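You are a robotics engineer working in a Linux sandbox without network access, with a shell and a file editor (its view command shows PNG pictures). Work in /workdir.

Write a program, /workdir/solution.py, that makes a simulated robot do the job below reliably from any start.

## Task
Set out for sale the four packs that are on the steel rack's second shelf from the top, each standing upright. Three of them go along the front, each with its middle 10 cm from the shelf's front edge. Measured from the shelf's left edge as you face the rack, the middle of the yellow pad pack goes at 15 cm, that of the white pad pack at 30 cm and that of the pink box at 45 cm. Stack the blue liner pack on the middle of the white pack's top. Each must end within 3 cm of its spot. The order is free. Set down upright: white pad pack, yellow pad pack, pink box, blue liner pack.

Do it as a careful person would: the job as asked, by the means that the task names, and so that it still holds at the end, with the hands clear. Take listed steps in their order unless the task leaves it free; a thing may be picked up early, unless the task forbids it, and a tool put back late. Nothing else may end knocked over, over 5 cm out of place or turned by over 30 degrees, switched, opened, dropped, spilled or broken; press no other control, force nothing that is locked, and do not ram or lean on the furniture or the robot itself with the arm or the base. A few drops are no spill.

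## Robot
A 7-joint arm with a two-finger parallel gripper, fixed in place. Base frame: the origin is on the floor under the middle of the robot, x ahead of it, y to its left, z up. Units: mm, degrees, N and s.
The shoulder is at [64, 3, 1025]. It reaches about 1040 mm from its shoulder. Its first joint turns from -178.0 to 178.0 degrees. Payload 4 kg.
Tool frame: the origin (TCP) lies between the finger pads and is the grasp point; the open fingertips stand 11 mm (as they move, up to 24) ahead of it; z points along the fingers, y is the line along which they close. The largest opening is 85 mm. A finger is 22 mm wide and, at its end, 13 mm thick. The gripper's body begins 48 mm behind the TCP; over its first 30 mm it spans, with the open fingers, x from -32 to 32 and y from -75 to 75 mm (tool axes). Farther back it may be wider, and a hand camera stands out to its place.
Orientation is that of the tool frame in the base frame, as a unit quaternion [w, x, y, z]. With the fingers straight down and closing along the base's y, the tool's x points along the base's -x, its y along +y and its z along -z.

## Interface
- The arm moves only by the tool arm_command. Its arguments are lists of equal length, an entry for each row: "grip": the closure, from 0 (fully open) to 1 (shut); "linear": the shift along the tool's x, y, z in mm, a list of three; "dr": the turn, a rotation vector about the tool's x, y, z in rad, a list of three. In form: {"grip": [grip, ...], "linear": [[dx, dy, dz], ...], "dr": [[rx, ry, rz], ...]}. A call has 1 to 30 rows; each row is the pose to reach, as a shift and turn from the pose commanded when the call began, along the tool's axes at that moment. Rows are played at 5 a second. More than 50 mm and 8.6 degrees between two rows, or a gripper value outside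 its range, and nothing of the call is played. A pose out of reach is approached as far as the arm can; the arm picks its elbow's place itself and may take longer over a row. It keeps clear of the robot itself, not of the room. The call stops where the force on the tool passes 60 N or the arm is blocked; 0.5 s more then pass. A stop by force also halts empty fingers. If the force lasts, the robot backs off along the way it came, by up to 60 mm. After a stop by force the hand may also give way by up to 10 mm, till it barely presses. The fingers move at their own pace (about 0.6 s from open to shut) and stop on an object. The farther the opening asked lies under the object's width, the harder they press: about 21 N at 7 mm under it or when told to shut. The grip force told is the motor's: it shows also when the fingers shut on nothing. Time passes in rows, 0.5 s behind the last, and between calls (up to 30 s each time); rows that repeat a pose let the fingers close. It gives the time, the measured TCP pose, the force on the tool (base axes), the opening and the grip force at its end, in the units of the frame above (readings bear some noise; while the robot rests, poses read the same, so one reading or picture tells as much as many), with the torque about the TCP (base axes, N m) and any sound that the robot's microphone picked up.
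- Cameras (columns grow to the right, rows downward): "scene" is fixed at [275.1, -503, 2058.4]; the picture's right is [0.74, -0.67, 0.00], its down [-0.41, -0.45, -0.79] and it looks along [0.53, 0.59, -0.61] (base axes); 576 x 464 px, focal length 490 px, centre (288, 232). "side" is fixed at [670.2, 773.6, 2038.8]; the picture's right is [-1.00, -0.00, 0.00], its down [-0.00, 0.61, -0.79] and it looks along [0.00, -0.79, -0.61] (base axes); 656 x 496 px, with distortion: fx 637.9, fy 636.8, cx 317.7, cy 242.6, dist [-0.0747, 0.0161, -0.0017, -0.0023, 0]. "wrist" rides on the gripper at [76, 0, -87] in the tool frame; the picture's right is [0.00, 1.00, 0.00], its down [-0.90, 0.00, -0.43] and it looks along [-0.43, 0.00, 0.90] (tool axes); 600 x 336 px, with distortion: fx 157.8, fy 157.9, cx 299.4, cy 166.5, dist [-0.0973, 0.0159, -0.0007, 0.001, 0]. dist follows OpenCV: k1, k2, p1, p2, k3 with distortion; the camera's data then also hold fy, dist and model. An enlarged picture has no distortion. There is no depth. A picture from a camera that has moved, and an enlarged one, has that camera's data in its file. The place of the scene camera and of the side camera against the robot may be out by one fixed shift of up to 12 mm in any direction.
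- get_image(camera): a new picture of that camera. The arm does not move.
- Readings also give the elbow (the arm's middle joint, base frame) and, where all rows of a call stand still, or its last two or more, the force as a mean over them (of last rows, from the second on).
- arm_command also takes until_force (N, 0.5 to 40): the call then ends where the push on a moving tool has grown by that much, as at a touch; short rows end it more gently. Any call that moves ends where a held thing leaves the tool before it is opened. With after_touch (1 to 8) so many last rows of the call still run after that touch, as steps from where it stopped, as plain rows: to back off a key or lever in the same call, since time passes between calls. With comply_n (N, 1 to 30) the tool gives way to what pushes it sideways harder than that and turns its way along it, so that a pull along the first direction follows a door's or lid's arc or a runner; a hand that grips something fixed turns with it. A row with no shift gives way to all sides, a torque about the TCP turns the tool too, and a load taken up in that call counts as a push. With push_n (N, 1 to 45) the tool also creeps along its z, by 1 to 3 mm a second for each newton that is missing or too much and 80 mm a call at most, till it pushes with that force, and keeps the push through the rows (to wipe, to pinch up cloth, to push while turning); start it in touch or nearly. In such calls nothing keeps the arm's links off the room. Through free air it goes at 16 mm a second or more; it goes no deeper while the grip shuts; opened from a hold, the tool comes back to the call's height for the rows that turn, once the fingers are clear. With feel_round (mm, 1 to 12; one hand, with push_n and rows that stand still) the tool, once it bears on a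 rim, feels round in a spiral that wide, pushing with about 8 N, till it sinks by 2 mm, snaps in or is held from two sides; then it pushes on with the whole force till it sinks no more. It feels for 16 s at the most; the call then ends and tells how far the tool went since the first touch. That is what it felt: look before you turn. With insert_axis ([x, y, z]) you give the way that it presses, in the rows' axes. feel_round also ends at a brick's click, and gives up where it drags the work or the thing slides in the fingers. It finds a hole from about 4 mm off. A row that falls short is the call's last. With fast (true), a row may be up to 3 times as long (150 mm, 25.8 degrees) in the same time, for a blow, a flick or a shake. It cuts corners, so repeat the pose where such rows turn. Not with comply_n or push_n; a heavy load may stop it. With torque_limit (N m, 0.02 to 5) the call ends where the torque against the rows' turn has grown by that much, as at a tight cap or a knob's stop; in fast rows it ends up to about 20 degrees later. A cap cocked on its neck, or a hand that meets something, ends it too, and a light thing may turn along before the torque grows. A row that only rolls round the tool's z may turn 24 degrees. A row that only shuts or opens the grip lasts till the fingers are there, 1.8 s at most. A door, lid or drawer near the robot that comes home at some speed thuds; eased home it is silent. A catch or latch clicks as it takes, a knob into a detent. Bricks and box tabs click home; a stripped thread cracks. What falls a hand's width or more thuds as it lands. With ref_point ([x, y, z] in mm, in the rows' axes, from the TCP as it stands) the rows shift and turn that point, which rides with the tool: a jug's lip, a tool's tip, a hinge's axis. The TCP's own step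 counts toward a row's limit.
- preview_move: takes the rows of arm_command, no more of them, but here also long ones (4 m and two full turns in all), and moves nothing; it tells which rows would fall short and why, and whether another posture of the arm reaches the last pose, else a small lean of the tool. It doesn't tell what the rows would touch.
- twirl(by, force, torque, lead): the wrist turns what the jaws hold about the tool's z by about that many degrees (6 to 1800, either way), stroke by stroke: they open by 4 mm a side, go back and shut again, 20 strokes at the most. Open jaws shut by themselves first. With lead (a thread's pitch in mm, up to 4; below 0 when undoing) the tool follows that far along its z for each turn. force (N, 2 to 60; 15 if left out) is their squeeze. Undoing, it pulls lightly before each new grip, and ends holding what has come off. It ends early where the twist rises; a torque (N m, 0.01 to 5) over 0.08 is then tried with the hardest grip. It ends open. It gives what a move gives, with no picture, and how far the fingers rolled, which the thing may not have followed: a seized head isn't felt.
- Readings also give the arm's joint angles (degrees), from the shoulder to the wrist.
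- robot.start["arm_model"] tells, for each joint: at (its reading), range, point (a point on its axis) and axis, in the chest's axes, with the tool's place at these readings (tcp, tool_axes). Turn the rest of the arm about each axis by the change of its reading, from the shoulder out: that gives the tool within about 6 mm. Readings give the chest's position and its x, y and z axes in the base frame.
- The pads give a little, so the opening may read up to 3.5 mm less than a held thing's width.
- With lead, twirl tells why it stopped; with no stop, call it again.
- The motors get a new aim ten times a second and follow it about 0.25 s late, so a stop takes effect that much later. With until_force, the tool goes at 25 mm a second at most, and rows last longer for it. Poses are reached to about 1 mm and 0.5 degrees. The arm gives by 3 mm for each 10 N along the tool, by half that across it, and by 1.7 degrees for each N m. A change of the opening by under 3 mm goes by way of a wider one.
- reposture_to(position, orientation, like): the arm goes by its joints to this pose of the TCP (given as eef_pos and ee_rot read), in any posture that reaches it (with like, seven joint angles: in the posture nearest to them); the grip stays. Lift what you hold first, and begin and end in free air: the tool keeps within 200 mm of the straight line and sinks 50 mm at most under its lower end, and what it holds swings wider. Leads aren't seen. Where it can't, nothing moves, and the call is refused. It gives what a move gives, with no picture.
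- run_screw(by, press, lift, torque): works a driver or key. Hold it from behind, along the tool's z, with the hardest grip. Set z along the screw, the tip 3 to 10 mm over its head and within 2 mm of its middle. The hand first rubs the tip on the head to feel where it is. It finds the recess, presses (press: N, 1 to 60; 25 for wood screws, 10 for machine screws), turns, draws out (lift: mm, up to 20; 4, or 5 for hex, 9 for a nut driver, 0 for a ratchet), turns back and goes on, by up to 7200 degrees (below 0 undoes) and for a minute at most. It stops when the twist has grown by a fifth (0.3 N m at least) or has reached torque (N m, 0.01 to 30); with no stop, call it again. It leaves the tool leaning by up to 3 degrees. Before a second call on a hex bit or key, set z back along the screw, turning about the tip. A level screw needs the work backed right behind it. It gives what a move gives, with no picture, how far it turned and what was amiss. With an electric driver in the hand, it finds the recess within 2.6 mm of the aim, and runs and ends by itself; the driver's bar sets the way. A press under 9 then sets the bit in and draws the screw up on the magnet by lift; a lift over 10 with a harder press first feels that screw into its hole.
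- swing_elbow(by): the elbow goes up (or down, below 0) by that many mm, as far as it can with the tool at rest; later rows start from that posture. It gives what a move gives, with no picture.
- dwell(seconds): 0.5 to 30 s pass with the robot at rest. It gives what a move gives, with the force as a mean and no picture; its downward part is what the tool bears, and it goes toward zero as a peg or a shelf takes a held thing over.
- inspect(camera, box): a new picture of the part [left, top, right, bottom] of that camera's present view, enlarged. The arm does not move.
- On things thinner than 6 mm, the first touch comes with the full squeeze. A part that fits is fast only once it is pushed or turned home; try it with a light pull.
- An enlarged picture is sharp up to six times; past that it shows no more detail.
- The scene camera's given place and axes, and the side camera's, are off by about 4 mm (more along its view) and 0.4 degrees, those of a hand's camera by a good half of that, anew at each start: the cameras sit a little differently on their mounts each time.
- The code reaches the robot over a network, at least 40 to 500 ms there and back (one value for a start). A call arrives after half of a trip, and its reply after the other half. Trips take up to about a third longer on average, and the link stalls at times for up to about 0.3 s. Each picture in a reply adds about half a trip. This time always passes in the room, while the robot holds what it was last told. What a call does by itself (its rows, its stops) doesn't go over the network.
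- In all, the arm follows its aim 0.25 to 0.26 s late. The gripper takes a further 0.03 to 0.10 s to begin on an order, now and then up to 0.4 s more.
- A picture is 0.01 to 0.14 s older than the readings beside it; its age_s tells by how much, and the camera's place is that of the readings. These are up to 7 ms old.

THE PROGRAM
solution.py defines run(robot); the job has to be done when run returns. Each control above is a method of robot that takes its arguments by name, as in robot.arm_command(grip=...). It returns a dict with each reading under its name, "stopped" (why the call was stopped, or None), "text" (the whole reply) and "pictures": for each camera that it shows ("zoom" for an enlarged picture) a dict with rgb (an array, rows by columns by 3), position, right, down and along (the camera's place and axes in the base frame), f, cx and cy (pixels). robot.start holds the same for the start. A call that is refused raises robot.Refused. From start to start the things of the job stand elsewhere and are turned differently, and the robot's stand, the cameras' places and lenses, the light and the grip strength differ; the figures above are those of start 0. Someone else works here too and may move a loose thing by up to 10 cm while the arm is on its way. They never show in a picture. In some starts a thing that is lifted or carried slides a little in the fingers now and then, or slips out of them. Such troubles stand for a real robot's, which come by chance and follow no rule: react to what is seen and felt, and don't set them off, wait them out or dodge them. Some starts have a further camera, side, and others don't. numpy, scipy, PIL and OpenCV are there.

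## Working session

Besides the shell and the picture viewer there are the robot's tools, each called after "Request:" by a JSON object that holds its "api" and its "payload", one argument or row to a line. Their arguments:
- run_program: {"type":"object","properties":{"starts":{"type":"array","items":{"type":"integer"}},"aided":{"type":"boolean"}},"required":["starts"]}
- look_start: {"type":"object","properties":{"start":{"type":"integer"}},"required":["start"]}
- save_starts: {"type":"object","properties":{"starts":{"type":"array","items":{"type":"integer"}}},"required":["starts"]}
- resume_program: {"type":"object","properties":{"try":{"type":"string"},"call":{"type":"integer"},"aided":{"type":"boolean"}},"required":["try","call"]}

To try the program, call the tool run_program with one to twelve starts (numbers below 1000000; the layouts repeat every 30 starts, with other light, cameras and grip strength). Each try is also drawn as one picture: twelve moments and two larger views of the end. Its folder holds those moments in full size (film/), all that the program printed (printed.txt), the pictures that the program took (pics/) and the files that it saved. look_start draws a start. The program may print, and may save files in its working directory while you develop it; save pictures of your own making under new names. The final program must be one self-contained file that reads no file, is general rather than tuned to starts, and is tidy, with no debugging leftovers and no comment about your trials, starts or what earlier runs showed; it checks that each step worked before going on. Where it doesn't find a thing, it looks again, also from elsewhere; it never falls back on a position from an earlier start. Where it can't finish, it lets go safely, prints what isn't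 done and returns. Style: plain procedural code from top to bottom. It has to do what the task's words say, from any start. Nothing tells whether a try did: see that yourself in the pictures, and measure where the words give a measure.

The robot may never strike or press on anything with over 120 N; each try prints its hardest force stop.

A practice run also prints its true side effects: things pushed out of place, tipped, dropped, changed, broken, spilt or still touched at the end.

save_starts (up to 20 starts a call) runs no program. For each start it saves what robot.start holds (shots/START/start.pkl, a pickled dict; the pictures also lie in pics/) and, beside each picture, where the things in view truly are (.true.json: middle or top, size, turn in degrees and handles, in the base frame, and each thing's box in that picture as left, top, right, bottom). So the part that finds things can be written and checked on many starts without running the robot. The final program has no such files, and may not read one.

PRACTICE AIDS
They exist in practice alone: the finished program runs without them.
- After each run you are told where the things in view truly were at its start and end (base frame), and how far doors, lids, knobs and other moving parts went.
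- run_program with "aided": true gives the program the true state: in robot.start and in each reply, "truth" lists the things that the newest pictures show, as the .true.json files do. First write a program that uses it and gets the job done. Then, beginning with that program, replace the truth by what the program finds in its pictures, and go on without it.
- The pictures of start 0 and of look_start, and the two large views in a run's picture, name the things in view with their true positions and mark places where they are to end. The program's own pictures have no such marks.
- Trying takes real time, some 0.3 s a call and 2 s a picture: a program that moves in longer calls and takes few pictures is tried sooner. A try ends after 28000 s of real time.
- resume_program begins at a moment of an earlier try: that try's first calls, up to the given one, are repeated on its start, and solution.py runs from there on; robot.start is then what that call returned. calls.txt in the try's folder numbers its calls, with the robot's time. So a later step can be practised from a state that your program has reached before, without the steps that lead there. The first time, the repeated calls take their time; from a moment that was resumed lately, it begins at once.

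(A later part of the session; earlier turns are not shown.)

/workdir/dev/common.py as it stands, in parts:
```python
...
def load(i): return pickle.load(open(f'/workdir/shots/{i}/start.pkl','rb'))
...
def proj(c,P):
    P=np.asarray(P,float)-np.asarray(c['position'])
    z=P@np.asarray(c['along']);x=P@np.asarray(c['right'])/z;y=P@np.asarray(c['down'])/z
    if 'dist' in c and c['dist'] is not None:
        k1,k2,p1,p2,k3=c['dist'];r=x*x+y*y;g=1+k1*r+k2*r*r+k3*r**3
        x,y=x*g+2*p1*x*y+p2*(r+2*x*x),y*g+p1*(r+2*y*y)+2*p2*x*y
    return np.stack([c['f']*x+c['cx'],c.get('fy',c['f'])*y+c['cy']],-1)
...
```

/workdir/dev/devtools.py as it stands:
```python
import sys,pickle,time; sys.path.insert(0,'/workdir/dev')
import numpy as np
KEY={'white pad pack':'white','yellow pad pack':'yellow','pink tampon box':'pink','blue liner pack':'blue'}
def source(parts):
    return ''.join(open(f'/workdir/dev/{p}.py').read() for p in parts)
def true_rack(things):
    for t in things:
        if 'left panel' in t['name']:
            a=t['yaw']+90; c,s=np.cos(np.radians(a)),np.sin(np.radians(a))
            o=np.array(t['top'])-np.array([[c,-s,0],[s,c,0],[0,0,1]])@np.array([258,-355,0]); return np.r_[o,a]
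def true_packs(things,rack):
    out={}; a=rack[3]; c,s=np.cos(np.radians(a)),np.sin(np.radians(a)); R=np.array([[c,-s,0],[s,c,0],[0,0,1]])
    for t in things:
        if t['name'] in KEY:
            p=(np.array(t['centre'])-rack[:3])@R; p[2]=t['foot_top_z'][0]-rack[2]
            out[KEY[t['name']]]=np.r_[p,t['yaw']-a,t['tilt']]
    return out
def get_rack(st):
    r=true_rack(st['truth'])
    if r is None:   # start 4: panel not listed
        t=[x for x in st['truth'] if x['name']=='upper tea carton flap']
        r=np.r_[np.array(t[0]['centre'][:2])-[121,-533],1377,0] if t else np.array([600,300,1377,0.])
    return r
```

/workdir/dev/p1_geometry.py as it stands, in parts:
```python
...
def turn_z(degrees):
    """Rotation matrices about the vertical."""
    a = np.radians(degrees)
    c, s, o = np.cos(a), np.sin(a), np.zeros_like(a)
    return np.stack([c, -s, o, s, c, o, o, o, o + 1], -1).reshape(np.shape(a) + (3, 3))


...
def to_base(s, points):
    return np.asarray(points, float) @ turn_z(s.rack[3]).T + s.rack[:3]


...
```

View /workdir/pics/m3.png

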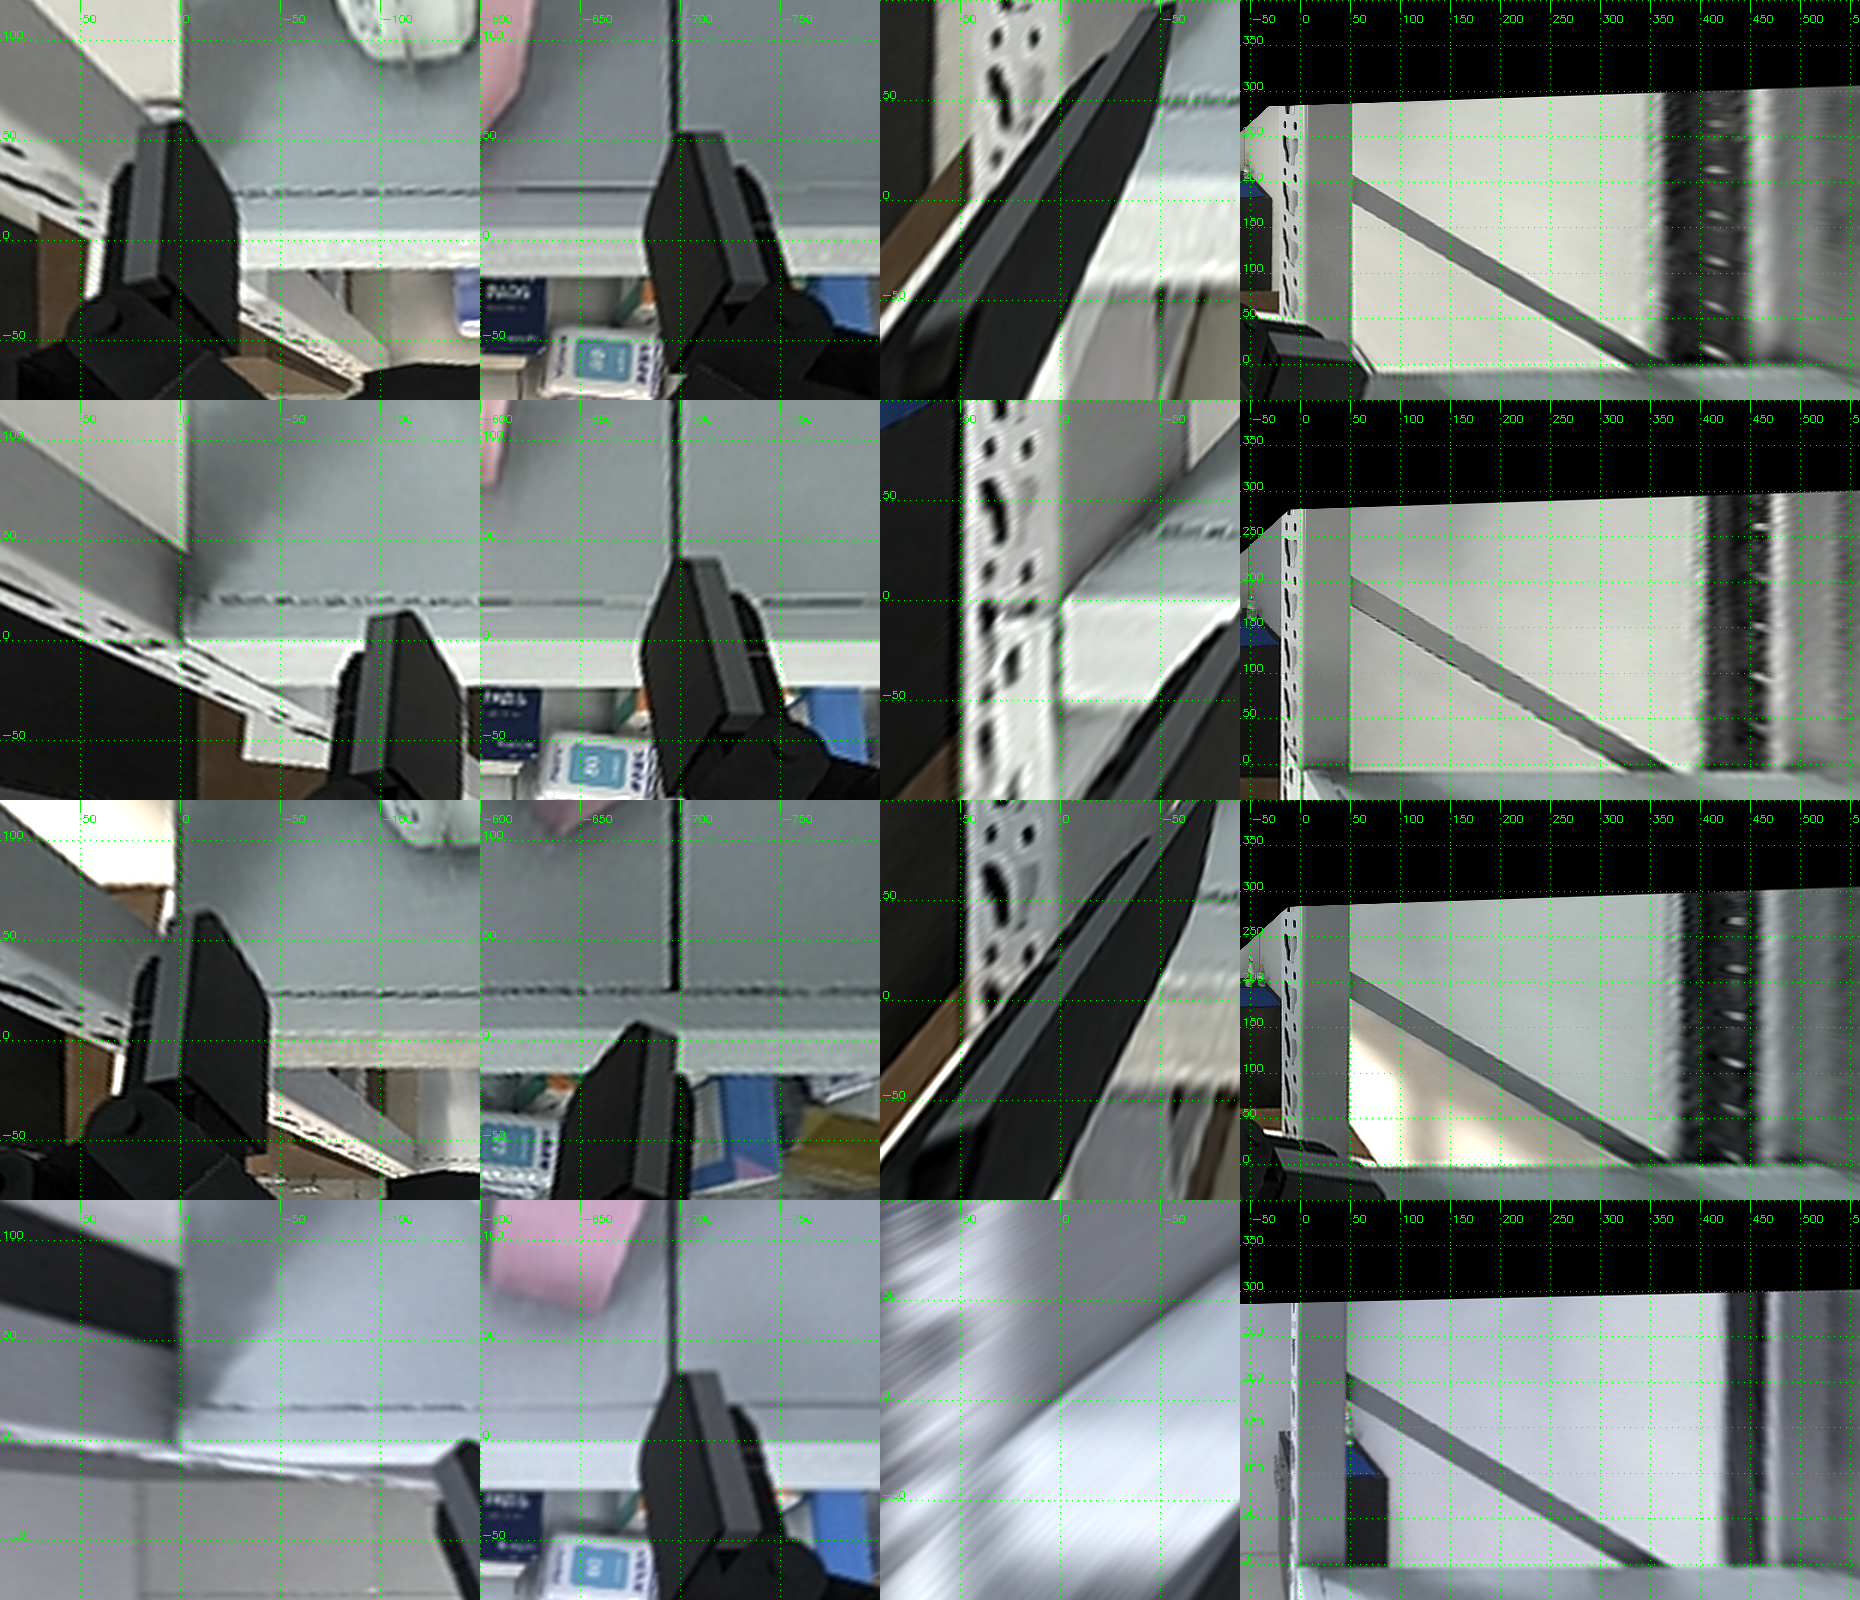

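```bash
cd /workdir/dev; cat > t_col.py <<'E'
from devtools import *
exec(source(['p0_head','p1_geometry']))
from common import proj
np.set_printoptions(precision=2,suppress=True,linewidth=170)
pts={k:[] for k in SIZE}; pts['shelf']=[]
for i in [0, 2, 3, 5, 7, 8, 9, 10, 12, 14, 16, 18]:
    D=pickle.load(open(f'../runs/007_start{i}/log.pkl','rb')); s=SimpleNamespace(rack=D['rack']); L=D['log']
    m=np.max([e['pic']['rgb'].mean(2) for e in L[1::2]],0); c=L[1]['pic']
    thr=(np.median(m[320:,150:190])+np.median(m[300:,250:350]))/2
    out=[]
    for row in (305,325):
        l=300-np.argmax(m[row,300::-1]<thr); r=300+np.argmax(m[row,300:]<thr); out+= [((l+r)/2-c['cx'])/c['f']*122,(r-l)]
    top=[np.argmax(m[250:,a:b].min(1)<thr)+250 for a,b in((150,220),(380,450))]
    T=true_packs(L[0]['truth'],s.rack); txt=''
    for name,k in (('yellow',1),('pink',5),('blue',7),('white',3)):
        c=L[k]['pic']; lg=np.log(cv2.GaussianBlur(c['rgb'].astype(np.float32)+4,(0,0),1)); ab=np.dstack([lg[...,0]-lg[...,1],(lg[...,0]+lg[...,1])/2-lg[...,2]])
        uv=proj(c,to_base(s,np.array(list(product(range(30,480,20),range(-900,-20,20),[0]))))).astype(int); uv=uv[(uv>=0).all(1)&(uv<[600,332]).all(1)]
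        med=np.median(ab[uv[:,1],uv[:,0]],0); ab-=med
        p=T[name]; corners=np.array(list(product((-.35,.35),(-.35,.35),(.3,.9))))*SIZE[name]@turn_z(p[3]).T+p[:3]
        mask=np.zeros(ab.shape[:2],np.uint8); cv2.fillConvexPoly(mask,cv2.convexHull(proj(c,to_base(s,corners)).astype(np.int32)),1)
        txt+=f' {name[0]}{np.median(ab[mask>0],0)}'; pts[name].append(ab[mask>0]); pts['shelf'].append(ab[uv[:,1],uv[:,0]])
    print(i,np.array(out),top,round(L[1]['pic']['cy'],1),txt,med)
im=np.full((700,700,3),255,np.uint8)
for k,col in (('shelf',(0,0,0)),('yellow',(0,200,200)),('pink',(200,0,255)),('blue',(255,100,0)),('white',(0,160,0))):
    P=np.vstack(pts[k])[::7]; u=np.clip((P*[250,-250]+[400,400]).astype(int),0,699); im[u[:,1],u[:,0]]=col
im[400,::3]=0; im[::3,400]=0; im[395:405,::50]=0; im[::50,395:405]=0
cv2.imwrite('../pics/m3.png',im)
E
python3 t_col.py
```

```text
0 [ -0.71 187.    -0.49 200.  ] [np.int64(273), np.int64(272)] 235.4  y[0.17 0.66] p[0.24 0.07] b[-0.33 -0.37] w[0.01 0.03] [-0.07 -0.03]
2 [  2.39 197.     2.39 197.  ] [np.int64(283), np.int64(284)] 235.4  y[0.14 0.62] p[0.22 0.04] b[-0.33 -0.36] w[-0.    0.02] [-0.03 -0.04]
3 [  1.28 190.     1.28 196.  ] [np.int64(280), np.int64(279)] 235.4  y[0.14 0.62] p[0.21 0.03] b[-0.34 -0.37] w[0.   0.02] [-0.04 -0.04]
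5 [ -2.03 199.    -1.81 198.  ] [np.int64(286), np.int64(285)] 235.4  y[0.15 0.62] p[0.22 0.04] b[-0.33 -0.38] w[-0.    0.02] [-0.07 -0.1 ]
7 [  0.62 189.     0.62 197.  ] [np.int64(279), np.int64(279)] 235.4  y[0.15 0.62] p[0.21 0.04] b[-0.33 -0.36] w[-0.    0.01] [-0.03 -0.04]
8 [ -2.26 194.    -2.26 200.  ] [np.int64(279), np.int64(278)] 235.4  y[0.16 0.66] p[0.26 0.07] b[-0.34 -0.38] w[-0.    0.02] [-0.04  0.01]
9 [ -1.15 195.    -0.93 198.  ] [np.int64(280), np.int64(281)] 235.4  y[0.14 0.62] p[0.22 0.06] b[-0.33 -0.36] w[0.   0.03] [-0.02 -0.04]
10 [  1.28 190.     1.28 200.  ] [np.int64(275), np.int64(275)] 235.4  y[0.15 0.63] p[0.26 0.05] b[-0.34 -0.38] w[-0.01  0.01] [-0.04  0.03]
12 [ -0.71 193.    -0.71 195.  ] [np.int64(271), np.int64(282)] 235.4  y[0.16 0.65] p[0.22 0.07] b[-0.28 -0.32] w[-0.    0.01] [-0.06 -0.01]
14 [ -0.27 193.    -0.27 197.  ] [np.int64(258), np.int64(258)] 235.4  y[0.16 0.63] p[0.2  0.06] b[-0.34 -0.38] w[0.01 0.04] [-0.05 -0.02]
16 [ -3.14 192.    -3.58 202.  ] [np.int64(274), np.int64(275)] 235.4  y[0.17 0.68] p[0.24 0.06] b[-0.34 -0.36] w[-0.    0.02] [-0.1  -0.06]
18 [ -0.71 193.    -0.49 204.  ] [np.int64(275), np.int64(275)] 235.4  y[0.15 0.64] p[0.23 0.04] b[-0.34 -0.38] w[-0.    0.02] [-0.06 -0.05]
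```

View /workdir/pics/m3.png

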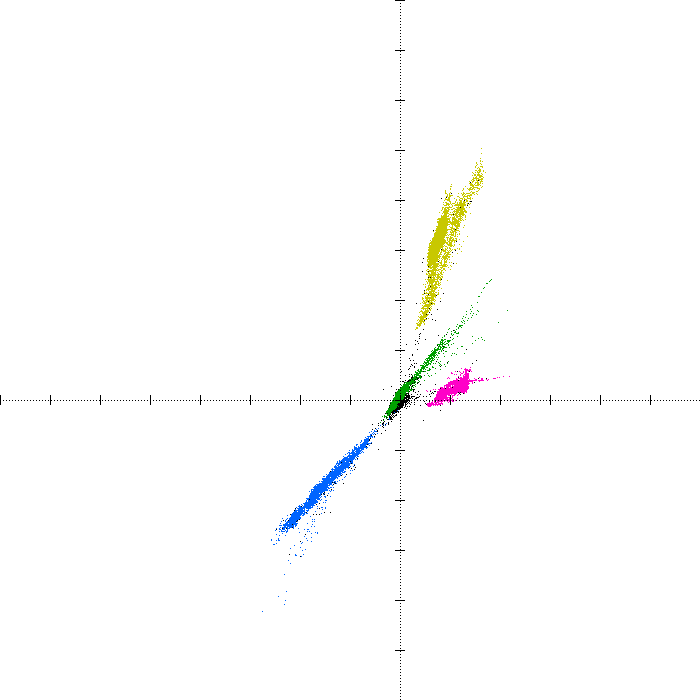

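```bash
cd /workdir; ls; ls dev runs | head -80; cat dev/p0_head.py dev/p1_geometry.py dev/p3_motion.py
```

```text
dev
pics
runs
shots
solution.py
start0
dev:
__pycache__
common.py
devtools.py
kin.py
p0_head.py
p1_geometry.py
p3_motion.py
rect.py
t_col.py
t_prof.py
t_unfold.py

runs:
002_start2
003_start1
004_start1
005_start1
006_start16
006_start6
007_start0
007_start10
007_start12
007_start14
007_start16
007_start18
007_start2
007_start3
007_start5
007_start7
007_start8
007_start9
"""Set out four packs on the steel rack's second shelf from the top.

Places are in the shelf frame: its origin is the shelf's front left corner, x runs into the
rack, y to the left and z up. A pack's pose is x, y, z of its foot and its heading; a tool pose
is x, y, z, heading and downward pitch. Units are mm, degrees and N.
"""
from itertools import product
from types import SimpleNamespace

import cv2
import numpy as np
from scipy.optimize import least_squares
from scipy.sparse.csgraph import dijkstra
from scipy.spatial.distance import cdist
from scipy.spatial.transform import Rotation

SPOT = {"yellow": (100, -150), "white": (100, -300), "pink": (100, -450)}

# The packs: length, width and height of the body, its edges' radius and its end fins' length.
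SIZE = {"white": (140, 68, 95), "yellow": (104, 77, 108), "pink": (85, 58, 100), "blue": (103, 59, 82)}
ROUNDING = {"white": 14, "yellow": 14, "pink": 1, "blue": 14}
FIN = {"white": 8, "yellow": 8, "pink": 0, "blue": 8}

# The rack's build.
WIDTH, DEPTH, LEVEL, STOREY, BEAM, POST = 1400, 520, 1377, 500, 50, 50

# The mast on the robot's stand and its head: middle and half sizes in the base frame.
MAST = [((-55, 140, 1150), (25, 25, 400)), ((-15, 140, 1565), (60, 60, 65))]


class Trouble(Exception):
    """A step that did not work."""


# ---------------------------------------------------------------- geometry

def turn_z(degrees):
    """Rotation matrices about the vertical."""
    a = np.radians(degrees)
    c, s, o = np.cos(a), np.sin(a), np.zeros_like(a)
    return np.stack([c, -s, o, s, c, o, o, o, o + 1], -1).reshape(np.shape(a) + (3, 3))


def wrap(degrees, period=360):
    return (degrees + period / 2) % period - period / 2


def to_base(s, points):
    return np.asarray(points, float) @ turn_z(s.rack[3]).T + s.rack[:3]


def to_shelf(s, points):
    return (np.asarray(points, float) - s.rack[:3]) @ turn_z(s.rack[3])


def tool_axes(poses):
    """The tool's axes (as columns) for poses x, y, z, heading, pitch; the camera is on top."""
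    a, p = np.radians(poses[..., 3]), np.radians(poses[..., 4])
    z = np.stack([np.cos(a) * np.cos(p), np.sin(a) * np.cos(p), -np.sin(p)], -1)
    y = np.stack([np.sin(a), -np.cos(a), 0 * a], -1)
    return np.stack([np.cross(y, z), y, z], -1)


def measured_axes(reading):
    return Rotation.from_quat(np.roll(reading["ee_rot"], -1)).as_matrix()


def tool_pose(s):
    z = turn_z(s.rack[3]).T @ measured_axes(s.reading)[:, 2]
    angles = np.degrees([np.arctan2(z[1], z[0]), np.arcsin(-z[2])])
    return np.r_[to_shelf(s, s.reading["eef_pos"]), angles]


def backed(poses, distance):
    """The poses drawn back along the fingers."""
    out = np.array(poses, float)
    out[..., :3] -= distance * tool_axes(out)[..., 2]
    return out


def hand_balls(opening):
    """The hand and wrist as balls x, y, z, radius in the tool frame."""
    dy = (85 - opening) / 2
    dz = np.sqrt(57.1 ** 2 - (37.6 - dy) ** 2) - 43
    knuckle = np.array([68 - dy, dz - 40])
    crank = np.array([62 - 7 * (dy / 42) ** 2, 0.57 * dy - 87])
    side = [(5, 49 - dy, dz + z, 7) for z in (4, -8, -20)] + [(7, 58 - dy, dz - 33, 8)]
    side += [(7, *(knuckle + k * (crank - knuckle)), 9) for k in (0, 0.33, 0.67, 1)]
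    side += [(12, 32 - dy / 2, dz / 2 - 57, 9), (20, 20, -62, 14), (8, 45, -88, 12)]
    balls = [(i * x, j * y, z, r) for x, y, z, r in side for i in (-1, 1) for j in (-1, 1)]
    balls += [(0, 0, z, 42) for z in range(-92, -270, -29)] + [(0, 0, -305, 58)]
    balls += [(-45, y, z, 15) for y in (-8, 8) for z in (-85, -110)]
    balls += [(83, 0, -97, 21)] + [(55, y, -148, 27) for y in (-24, 0, 24)]
    return np.array(balls, float)


def block(low, high):
    low, high = np.array(low, float), np.array(high, float)
    return (low + high) / 2, np.eye(3), (high - low) / 2, 0


def pack_block(name, pose):
    """A pack with its fins, as middle, axes, half sizes and rounding."""
    half = np.array(SIZE[name]) / 2 + [FIN[name], 0, 0]
    return pose[:3] + [0, 0, half[2]], turn_z(pose[3]), half, ROUNDING[name]


def mast_blocks(s):
    return [(to_shelf(s, c), turn_z(-s.rack[3]), np.array(h), 20) for c, h in MAST]


def fixed_blocks(s):
    """The shelf, the one above, the left post, its brace, the back wall and the robot's mast."""
    slope = Rotation.from_euler("y", 32, degrees=True).as_matrix()
    brace = np.array([260.0, 25, 88]), slope, np.array([280.0, 15, 16]), 0
    return [block((0, -WIDTH, -1400), (DEPTH, 0, 0)),
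            block((0, -WIDTH, STOREY - BEAM), (DEPTH, 0, 1000)),
            block((-3, 0, -1400), (POST, POST, 1000)), brace,
            block((DEPTH, -WIDTH, -1400), (DEPTH + 300, 600, 1000))] + mast_blocks(s)


def gaps(balls, blocks):
    """For sets of balls (sets by balls by 4), each set's least distance to each block."""
    centres, radii = balls[..., :3].astype(np.float32), balls[..., 3].astype(np.float32)
    out = np.empty((len(balls), len(blocks)))
    for k, (middle, axes, half, rounding) in enumerate(blocks):
        d = np.abs((centres - np.float32(middle)) @ np.float32(axes)) - np.float32(half - rounding)
        inside = np.minimum(np.maximum(np.maximum(d[..., 0], d[..., 1]), d[..., 2]), 0)
        d = np.maximum(d, 0)
        out[:, k] = (np.sqrt(np.einsum("...i,...i", d, d)) + inside - radii).min(-1) - rounding
    return out


def carried(balls, origins, axes):
    """Balls given in a moving frame, at each of its poses."""
    centres = balls[:, :3] @ axes.swapaxes(-1, -2) + origins[:, None]
    return np.concatenate([centres, np.broadcast_to(balls[:, 3:], centres.shape[:2] + (1,))], -1)


def link_balls(start, end, radius):
    centres = start[..., None, :] + np.linspace(0, 1, 7)[:, None] * (end - start)[..., None, :]
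    return np.concatenate([centres, np.full(centres.shape[:-1] + (1,), radius)], -1)


# ---------------------------------------------------------------- the arm

def read_arm(start):
    """The arm's model in the base frame, with the lengths of its three long links."""
    model, chest = start["arm_model"], np.array(start["chest position"])
    axes = np.array(start["chest axes"], float)
    points, tcp = np.array(model["point"]) @ axes + chest, np.array(model["tcp"]) @ axes + chest
    lengths = np.linalg.norm(np.diff([points[1], points[3], points[5], tcp], axis=0), axis=1)
    shoulder = np.r_[points[0, :2], points[1, 2]]
    return SimpleNamespace(at=np.array(model["at"]), limits=np.array(model["range"]) + [4, -4],
                           points=points, axes=np.array(model["axis"]) @ axes, tcp=tcp,
                           tool=(np.array(model["tool_axes"]) @ axes).T,
                           lengths=lengths, shoulder=shoulder)


def forward(arm, joints):
    """For postures: the tool's places and axes, and each joint's point and axis."""
    joints = np.atleast_2d(joints)
    turn, shift = np.tile(np.eye(3), (len(joints), 1, 1)), np.zeros((len(joints), 3))
    points, axes = [], []
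    for i in range(7):
        points.append(turn @ arm.points[i] + shift)
        axes.append(turn @ arm.axes[i])
        step = np.radians(joints[:, i] - arm.at[i])[:, None] * arm.axes[i]
        turn = turn @ Rotation.from_rotvec(step).as_matrix()
        shift = points[-1] - turn @ arm.points[i]
    return turn @ arm.tcp + shift, turn @ arm.tool, np.stack(points, 1), np.stack(axes, 1)


def elbows(s, poses):
    """Elbow and wrist for tool poses with the elbow up and back, and the reach left in mm."""
    upper, fore, hand = s.arm.lengths
    shoulder, fingers = to_shelf(s, s.arm.shoulder), tool_axes(poses)[..., 2]
    wrist = poses[:, :3] - hand * fingers
    span = np.linalg.norm(wrist - shoulder, axis=1)
    line = (wrist - shoulder) / span[:, None]
    out = np.array([-0.6, -0.15, 1]) @ turn_z(s.rack[3])
    out = out - line * (line @ out)[:, None]
    out /= np.linalg.norm(out, axis=1)[:, None]
    along = np.minimum((upper ** 2 - fore ** 2 + span ** 2) / (2 * span), upper)
    elbow = shoulder + line * along[:, None] + out * np.sqrt(upper ** 2 - along ** 2)[:, None]
    forearm = (wrist - elbow) / np.linalg.norm(wrist - elbow, axis=1)[:, None]
    bend = np.degrees(np.arccos(np.clip(np.sum(forearm * fingers, 1), -1, 1)))
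    return elbow, wrist, np.minimum(upper + fore - 6 - span, 2 * (110 - bend))


def posture_for(s, pose):
    """Joint angles near the middle of their ranges that give the pose, with the elbow up."""
    place, axes = to_base(s, pose[:3]), turn_z(s.rack[3]) @ tool_axes(pose)
    elbow = to_base(s, elbows(s, pose[None])[0][0])

    def misfit(joints):
        tcp, tool, points, _ = forward(s.arm, joints)
        return np.r_[tcp[0] - place, 200 * (tool[0] - axes).ravel(), 0.01 * (points[0, 3] - elbow),
                     0.02 * joints[[0, 2]]]

    seed = np.array([s.rack[3] / 2, -10, 0, 55, 0, 65, 0])
    return least_squares(misfit, seed, bounds=s.arm.limits.T, x_scale=10).x


def room(s, poses, balls, blocks):
    """For tool poses: the reach left, then the distance of hand and forearm to each block."""
    elbow, wrist, reach = elbows(s, poses)
    hand = carried(balls, poses[:, :3], tool_axes(poses))
    return np.c_[reach, gaps(np.concatenate([hand, link_balls(elbow, wrist, 45)], 1), blocks)]


def find_way(start, goal, samples, scale, gap_of, margin, toll=None):
    """The shortest chain of straight moves through the samples that keeps the margin, or None.

    Near an end that has less than the margin, the way has to gain room steadily."""
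    ends = gap_of(np.array([start, goal]))
    nodes = np.vstack([start, goal, samples[gap_of(samples) > min(margin, ends.min() + 3)]])
    lengths = cdist(nodes * scale, nodes * scale)
    for gain in (0.4, 0.15, 0.03):
        costs, checked = (lengths if toll is None else lengths * toll(nodes)) + 25, set()
        for _ in range(500):
            before = dijkstra(costs, indices=0, return_predecessors=True)[1]
            if before[1] < 0:
                break
            chain = [1]
            while chain[0]:
                chain.insert(0, before[chain[0]])
            for a, b in zip(chain, chain[1:]):
                if (a, b) in checked:
                    continue
                line = np.linspace(nodes[a], nodes[b], int(lengths[a, b] / 10) + 3)
                need = (ends - 1.5 + gain * cdist(line * scale, nodes[:2] * scale)).min(1)
                if np.any(gap_of(line) < np.minimum(need, margin)):
                    costs[a, b] = costs[b, a] = 0
                    break
                checked.add((a, b))
            else:
                return nodes[chain]
    return None


# ---------------------------------------------------------------- moving

def move(s, poses, step=30, **options):
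    """Go through tool poses in straight lines; returns why the arm stopped early, or None."""
    rows, last = [], tool_pose(s)
    for pose in np.atleast_2d(poses):
        change = pose - last
        count = max(np.linalg.norm(change[:3]) / step, np.linalg.norm(change[3:]) / (step / 6), 1)
        rows += list(np.linspace(last, pose, int(np.ceil(count)) + 1)[1:])
        last = pose
    rows = np.array(rows + [last])
    for first in range(0, len(rows), 30):
        part = rows[first:first + 30]
        place, axes = s.aim
        shifts = (to_base(s, part[:, :3]) - place) @ axes
        wanted = turn_z(s.rack[3]) @ tool_axes(part)
        turns = Rotation.from_matrix(axes.T @ wanted).as_rotvec()
        s.reading = s.robot.arm_command(grip=[s.grip] * len(part), linear=shifts.tolist(),
                                        dr=turns.tolist(), **options)
        s.aim = to_base(s, part[-1, :3]), wanted[-1]
        if s.reading["stopped"] or np.linalg.norm(s.aim[0] - s.reading["eef_pos"]) > 6:
            s.aim = np.array(s.reading["eef_pos"]), measured_axes(s.reading)
            return s.reading["stopped"] or "the arm fell short"
    return None


def reposture(s, joints):
    place, axes = forward(s.arm, joints)[:2]
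    quaternion = np.roll(Rotation.from_matrix(axes[0]).as_quat(), 1)
    try:
        s.reading = s.robot.reposture_to(position=place[0].tolist(), orientation=quaternion.tolist(),
                                         like=joints.tolist())
    except s.robot.Refused:
        return False
    s.aim = np.array(s.reading["eef_pos"]), measured_axes(s.reading)
    return not s.reading["stopped"]


def posture_gap(s, joints):
    """How far postures stay from the rack, the mast, the room's lower things and the arm itself."""
    tcp, axes, points, _ = forward(s.arm, joints)
    tcp, points, axes = to_shelf(s, tcp), to_shelf(s, points), turn_z(s.rack[3]).T @ axes
    hand = carried(hand_balls(85), tcp, axes)
    upper = link_balls(points[:, 1], points[:, 3], 52)
    balls = np.concatenate([hand, upper, link_balls(points[:, 3], points[:, 5], 45)], 1)
    left = block((0, 0, -1400), (DEPTH, POST, 1000))
    shelf = block((0, -WIDTH, -1400), (DEPTH, 0, 0))
    packs = block((20, -WIDTH, 0), (DEPTH, 0, 110))
    rack = gaps(balls, fixed_blocks(s)[:3] + [left, shelf, packs]).min(1)
    own = np.linalg.norm(hand[:, ::4, None, :3] - upper[:, None, :, :3], axis=-1).min((1, 2)) - 70
    low = tcp[:, 2] + s.rack[2] - s.arm.shoulder[2] - 20
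    return np.min([rack, gaps(balls, mast_blocks(s)).min(1) + 35, own, low], 0)


def unfold(s, pose):
    """Bring the arm by its joints from any posture to the working posture at a tool pose."""
    goal = posture_for(s, pose)
    scale = np.array([5, 8, 5, 7, 4, 5, 1.5])
    for attempt in range(10):
        start = np.array(s.reading["joint angles"], float)
        if attempt < 3 and posture_gap(s, start)[0] < 45:
            steps = s.random.normal(size=(1000, 7)) * [35, 50, 35, 35, 20, 20, 5] / scale
            steps = np.clip(start + steps, *s.arm.limits.T) - start
            gain = sum(np.minimum(posture_gap(s, start + k * steps), 70) / k for k in (0.2, 0.5, 1))
            reposture(s, start + steps[np.argmax(gain - 0.3 * np.linalg.norm(steps * scale, axis=1))])
            continue
        share = s.random.uniform(-0.2, 1, (300, 1)).clip(0)
        spread = s.random.uniform(0.2, 1, (300, 1)) * s.random.integers(0, 2, (300, 7)) * 25
        samples = start + share * (goal - start) + spread * s.random.normal(size=(300, 7))
        samples[::3, 1::2] = s.random.uniform((-30, 75, 75), (10, 120, 110), (100, 3))  # arm drawn in
        way = find_way(start, goal, np.clip(samples, *s.arm.limits.T), scale,
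                       lambda joints: posture_gap(s, joints), 50)
        if way is None:
            continue
        stops = [np.linspace(a, b, int(np.linalg.norm((b - a) * scale) / 260) + 2)[1:]
                 for a, b in zip(way, way[1:])]
        all(reposture(s, joints) for joints in np.vstack(stops))
        if np.abs(s.reading["joint angles"] - goal).max() < 25:
            return
    raise Trouble("the arm found no way to the front of the shelf")


def travel(s, goal, opening=85):
    """Take the empty hand to a tool pose, clear of the rack and the packs."""
    blocks = fixed_blocks(s) + [pack_block(*item) for item in s.packs.items()]
    balls, start = hand_balls(opening), tool_pose(s)
    for _ in range(3):
        samples = start + s.random.choice([0, 0, 0.3, 0.5, 0.7, 1, 1], (300, 1)) * (goal - start)
        samples += s.random.uniform(0, 1, (300, 1)) * s.random.uniform(
            (-200, -100, -30, -25, -20), (40, 100, 180, 25, 10), (300, 5))
        way = find_way(start, goal, samples, np.array([1, 1, 1, 3, 3]),
                       lambda poses: (room(s, poses, balls, blocks) + np.eye(len(blocks) + 1)[0] * 25).min(1), 25)
        if way is not None:
            stopped = move(s, way[1:])
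            if stopped:
                raise Trouble(f"the hand was stopped on its way: {stopped}")
            return
    raise Trouble("there is no clear way for the hand")


def look_pose(s, x, y):
    """A tool pose from which the hand's camera sees a place on the shelf well."""
    heading, back, height, pitch = np.array(list(product(
        range(-50, 51, 10), (140, 170, 200, 240, 290), (150, 175), (0, 8, 15, 22))), float).T
    poses = np.c_[x - back * np.cos(np.radians(heading)), y - back * np.sin(np.radians(heading)),
                  height + 60 * np.any([pose[2] > 50 for pose in s.packs.values()]), heading, pitch]
    blocks = fixed_blocks(s) + [pack_block(*item) for item in s.packs.items()]
    spare = room(s, poses, hand_balls(85), blocks)
    ahead = to_base(s, elbows(s, poses)[1])[:, 0] - s.arm.shoulder[0]
    cost = (0.4 * np.abs(heading) + 0.2 * np.abs(back - 175) - 0.2 * height - 0.6 * pitch
            + 2 * np.maximum(25 - spare.min(1), 0) + 0.15 * np.maximum(100 - ahead, 0))
    return poses[np.argmin(cost)]
```

```bash
cd /workdir; cat dev/devtools.py dev/common.py dev/rect.py; cat solution.py; cat shots/0/pics/000_scene.true.json
```

```text
import sys,pickle,time; sys.path.insert(0,'/workdir/dev')
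import numpy as np
KEY={'white pad pack':'white','yellow pad pack':'yellow','pink tampon box':'pink','blue liner pack':'blue'}
def source(parts):
    return ''.join(open(f'/workdir/dev/{p}.py').read() for p in parts)
def true_rack(things):
    for t in things:
        if 'left panel' in t['name']:
            a=t['yaw']+90; c,s=np.cos(np.radians(a)),np.sin(np.radians(a))
            o=np.array(t['top'])-np.array([[c,-s,0],[s,c,0],[0,0,1]])@np.array([258,-355,0]); return np.r_[o,a]
def true_packs(things,rack):
    out={}; a=rack[3]; c,s=np.cos(np.radians(a)),np.sin(np.radians(a)); R=np.array([[c,-s,0],[s,c,0],[0,0,1]])
    for t in things:
        if t['name'] in KEY:
            p=(np.array(t['centre'])-rack[:3])@R; p[2]=t['foot_top_z'][0]-rack[2]
            out[KEY[t['name']]]=np.r_[p,t['yaw']-a,t['tilt']]
    return out
def get_rack(st):
    r=true_rack(st['truth'])
    if r is None:   # start 4: panel not listed
        t=[x for x in st['truth'] if x['name']=='upper tea carton flap']
        r=np.r_[np.array(t[0]['centre'][:2])-[121,-533],1377,0] if t else np.array([600,300,1377,0.])
    return r
import pickle,json,cv2,numpy as np,glob,os
def load(i): return pickle.load(open(f'/workdir/shots/{i}/start.pkl','rb'))
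def truth(i): return json.load(open(f'/workdir/shots/{i}/pics/000_scene.true.json'))['things']
def Rz(a):
    c,s=np.cos(a),np.sin(a); return np.array([[c,-s,0],[s,c,0],[0,0,1]])
def rack_true(things):
    for t in things:
        if 'left panel' in t['name']:
            a=np.radians(t['yaw']+90); R=Rz(a)
            o=np.array(t['top'])-R@np.array([258,-355,0]); return o,a
    return None
def proj(c,P):
    P=np.asarray(P,float)-np.asarray(c['position'])
    z=P@np.asarray(c['along']);x=P@np.asarray(c['right'])/z;y=P@np.asarray(c['down'])/z
    if 'dist' in c and c['dist'] is not None:
        k1,k2,p1,p2,k3=c['dist'];r=x*x+y*y;g=1+k1*r+k2*r*r+k3*r**3
        x,y=x*g+2*p1*x*y+p2*(r+2*x*x),y*g+p1*(r+2*y*y)+2*p2*x*y
    return np.stack([c['f']*x+c['cx'],c.get('fy',c['f'])*y+c['cy']],-1)
def ray(c,uv):
    uv=np.asarray(uv,float).reshape(-1,1,2)
    K=np.array([[c['f'],0,c['cx']],[0,c.get('fy',c['f']),c['cy']],[0,0,1]])
    n=cv2.undistortPointsIter(uv,K,np.asarray(c.get('dist',np.zeros(5)),float),None,None,(3,50,1e-8))[:,0]
    return n[:,:1]*np.asarray(c['right'])+n[:,1:]*np.asarray(c['down'])+np.asarray(c['along'])
import sys; sys.path.insert(0,'/workdir/dev')
from common import *
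def rectify(c,o,a,org,du,dv,nu,nv):
    U,V=np.meshgrid(np.arange(nu),np.arange(nv))
    P=np.array(org)+U[...,None]*np.array(du)+V[...,None]*np.array(dv)
    uv=proj(c,P@Rz(a).T+o).astype(np.float32)
    return cv2.remap(np.ascontiguousarray(c['rgb'][...,::-1]),uv[...,0],uv[...,1],cv2.INTER_CUBIC)
def grid(im,org_u,org_v,su,sv,step=100):
    h,w=im.shape[:2]
    for k in range(-3000,3000,step):
        u=int(round((k-org_u)/su)); v=int(round((k-org_v)/sv))
        if 0<=u<w: cv2.line(im,(u,0),(u,12),(0,255,0),1); cv2.putText(im,str(k),(u+2,22),0,0.35,(0,255,0)); im[::6,u]=(0,255,0)
        if 0<=v<h: cv2.putText(im,str(k),(2,v-2),0,0.35,(0,255,0)); im[v,::6]=(0,255,0)
    return im
if __name__=='__main__':
    rows=[]
    for i in (7,8,5,15):
        c=load(i)['pictures']['scene']; o,a=rack_true(truth(i))
        f=grid(rectify(c,o,a,(0,150,700),(0,-2,0),(0,0,-2),850,450),150,700,-2,-2)
        t=grid(rectify(c,o,a,(750,150,0),(0,-2,0),(-2,0,0),850,450),150,750,-2,-2)
        rows.append(np.hstack([f,t]))
    cv2.imwrite('/workdir/pics/rect.png',np.vstack(rows))
import sys; sys.path.insert(0,'/workdir/dev')
from devtools import *
exec(source(['p0_head','p1_geometry','p3_motion']))
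def run(robot):
    np.set_printoptions(precision=0,suppress=True,linewidth=170)
    st=robot.start
    s=SimpleNamespace(robot=robot,arm=read_arm(st),rack=get_rack(st),reading=st,random=np.random.default_rng(0),grip=0)
    s.packs={k:v[:4] for k,v in true_packs(st['truth'],s.rack).items()}
    log=[]
    def snap(cam,box):
        g=robot.inspect(camera=cam,box=box); log.append(dict(cam=cam,box=box,pic=g['pictures']['zoom'],truth=g.get('truth'),reading={k:v for k,v in s.reading.items() if k not in('pictures','truth')}))
    rp=globals()['reposture']
    def rp2(s,j):
        ok=rp(s,j)
        if not ok: print('refused',j)
        return ok
    globals()['reposture']=rp2
    unfold(s,look_pose(s,80,-400))
    for xy in [(80,-400),s.packs['white'][:2]-[40,0],(80,-580),s.packs['blue'][:2]-[20,0]]:
        p=look_pose(s,*xy); travel(s,p)
        print(p,np.array(s.reading['joint angles']),(to_base(s,elbows(s,p[None])[0][0])-s.reading['elbow']).round(),s.reading['clock'])
        snap('wrist',[0,0,600,336]); snap('wrist',[150,50,450,215])
    pickle.dump(dict(rack=s.rack,log=log),open('log.pkl','wb'))
{"time_s": 0.0, "things": [{"name": "white pad pack", "centre": [751.0, 280.0, 1424.0], "size": [157.0, 68.0, 95.0], "yaw": 0.0, "tilt": 0, "foot_top_z": [1377.0, 1472.0], "box": [173, 180, 233, 240]}, {"name": "third shelf's left panel", "top": [858.0, 45.0, 1377.0], "size": [670.0, 477.0], "yaw": -90.0}, {"name": "yellow pad pack", "centre": [703.0, -68.0, 1431.0], "size": [120.0, 77.0, 108.0], "yaw": 0.0, "tilt": 0, "foot_top_z": [1377.0, 1485.0], "box": [266, 262, 328, 341]}, {"name": "pink tampon box", "centre": [675.0, -170.0, 1427.0], "size": [85.0, 58.0, 100.0], "yaw": 51.0, "tilt": 0, "foot_top_z": [1377.0, 1477.0], "box": [306, 304, 351, 386]}, {"name": "blue liner pack",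 "centre": [869.0, -120.0, 1418.0], "size": [119.0, 59.0, 82.0], "yaw": -20.0, "tilt": 0, "foot_top_z": [1377.0, 1459.0], "box": [349, 252, 409, 305]}, {"name": "upper tea carton flap", "centre": [721.0, -133.0, 929.0], "handles": [[697.0, -133.0, 903.0]], "moves": "turns", "axis": [0.0, 1.0, 0.0], "pivot": [750.0, -133.0, 961.0], "now": 41.9, "shut_open": [0.0, 140.0], "box": [285, 424, 343, 464]}]}
```

View /workdir/start0/pics/000_scene.png

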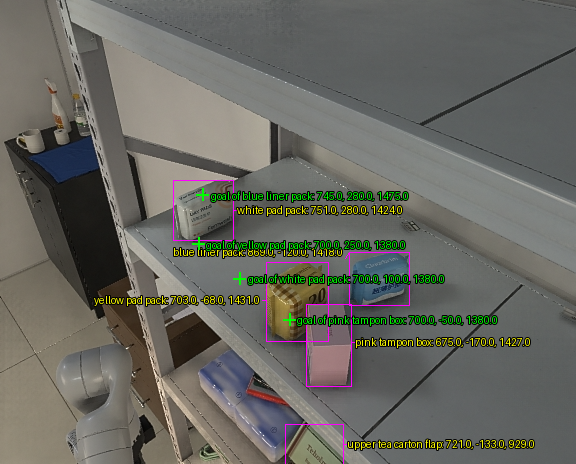

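```bash
cd /workdir; cat > dev/t_mont.py <<'E'
import sys; sys.path.insert(0,'/workdir/dev')
from common import *
ims=[]
for i in range(20):
    st=load(i); c=st['pictures']['scene']
    im=np.ascontiguousarray(c['rgb'][...,::-1]); cv2.putText(im,str(i),(5,30),0,1,(0,255,0),2)
    ims.append(cv2.resize(im,(384,310),interpolation=cv2.INTER_AREA))
    print(i,c['rgb'].shape,np.round(c['position']),round(c['f']),list(st['pictures']))
cv2.imwrite('pics/mont.png',np.vstack([np.hstack(ims[k*5:k*5+5]) for k in range(4)]))
E
python3 dev/t_mont.py
```

```text
0 (464, 576, 3) [ 275. -503. 2058.] 490 ['scene', 'wrist', 'side']
1 (464, 576, 3) [ 296.  506. 2142.] 580 ['scene', 'wrist']
2 (464, 576, 3) [ 498. -538. 2104.] 453 ['scene', 'wrist']
3 (464, 576, 3) [ 320. -454. 2192.] 637 ['scene', 'wrist', 'side']
4 (464, 576, 3) [-145. -743. 2092.] 613 ['scene', 'wrist', 'side']
5 (464, 576, 3) [-141. -771. 2152.] 637 ['scene', 'wrist', 'side']
6 (464, 576, 3) [ 293. -494. 2079.] 489 ['scene', 'wrist', 'side']
7 (464, 576, 3) [ -307. -1192.  2319.] 637 ['scene', 'wrist', 'side']
8 (464, 576, 3) [ 503.  635. 2278.] 637 ['scene', 'wrist', 'side']
9 (464, 576, 3) [-279. -442. 2185.] 637 ['scene', 'wrist', 'side']
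10 (464, 576, 3) [  35. -428. 2146.] 464 ['scene', 'wrist']
11 (464, 576, 3) [ 322.  479. 2174.] 637 ['scene', 'wrist', 'side']
12 (464, 576, 3) [ 335.  454. 2195.] 628 ['scene', 'wrist', 'side']
13 (464, 576, 3) [ 254. -490. 1947.] 468 ['scene', 'wrist', 'side']
14 (464, 576, 3) [ 120.  501. 2093.] 569 ['scene', 'wrist']
15 (464, 576, 3) [ 151. -449. 2007.] 466 ['scene', 'wrist', 'side']
16 (464, 576, 3) [ 412. -908. 1892.] 484 ['scene', 'wrist', 'side']
17 (464, 576, 3) [ 298. -706. 1992.] 452 ['scene', 'wrist', 'side']
18 (464, 576, 3) [ -30. -592. 2016.] 470 ['scene', 'wrist', 'side']
19 (464, 576, 3) [ 249.  527. 2094.] 590 ['scene', 'wrist', 'side']
```

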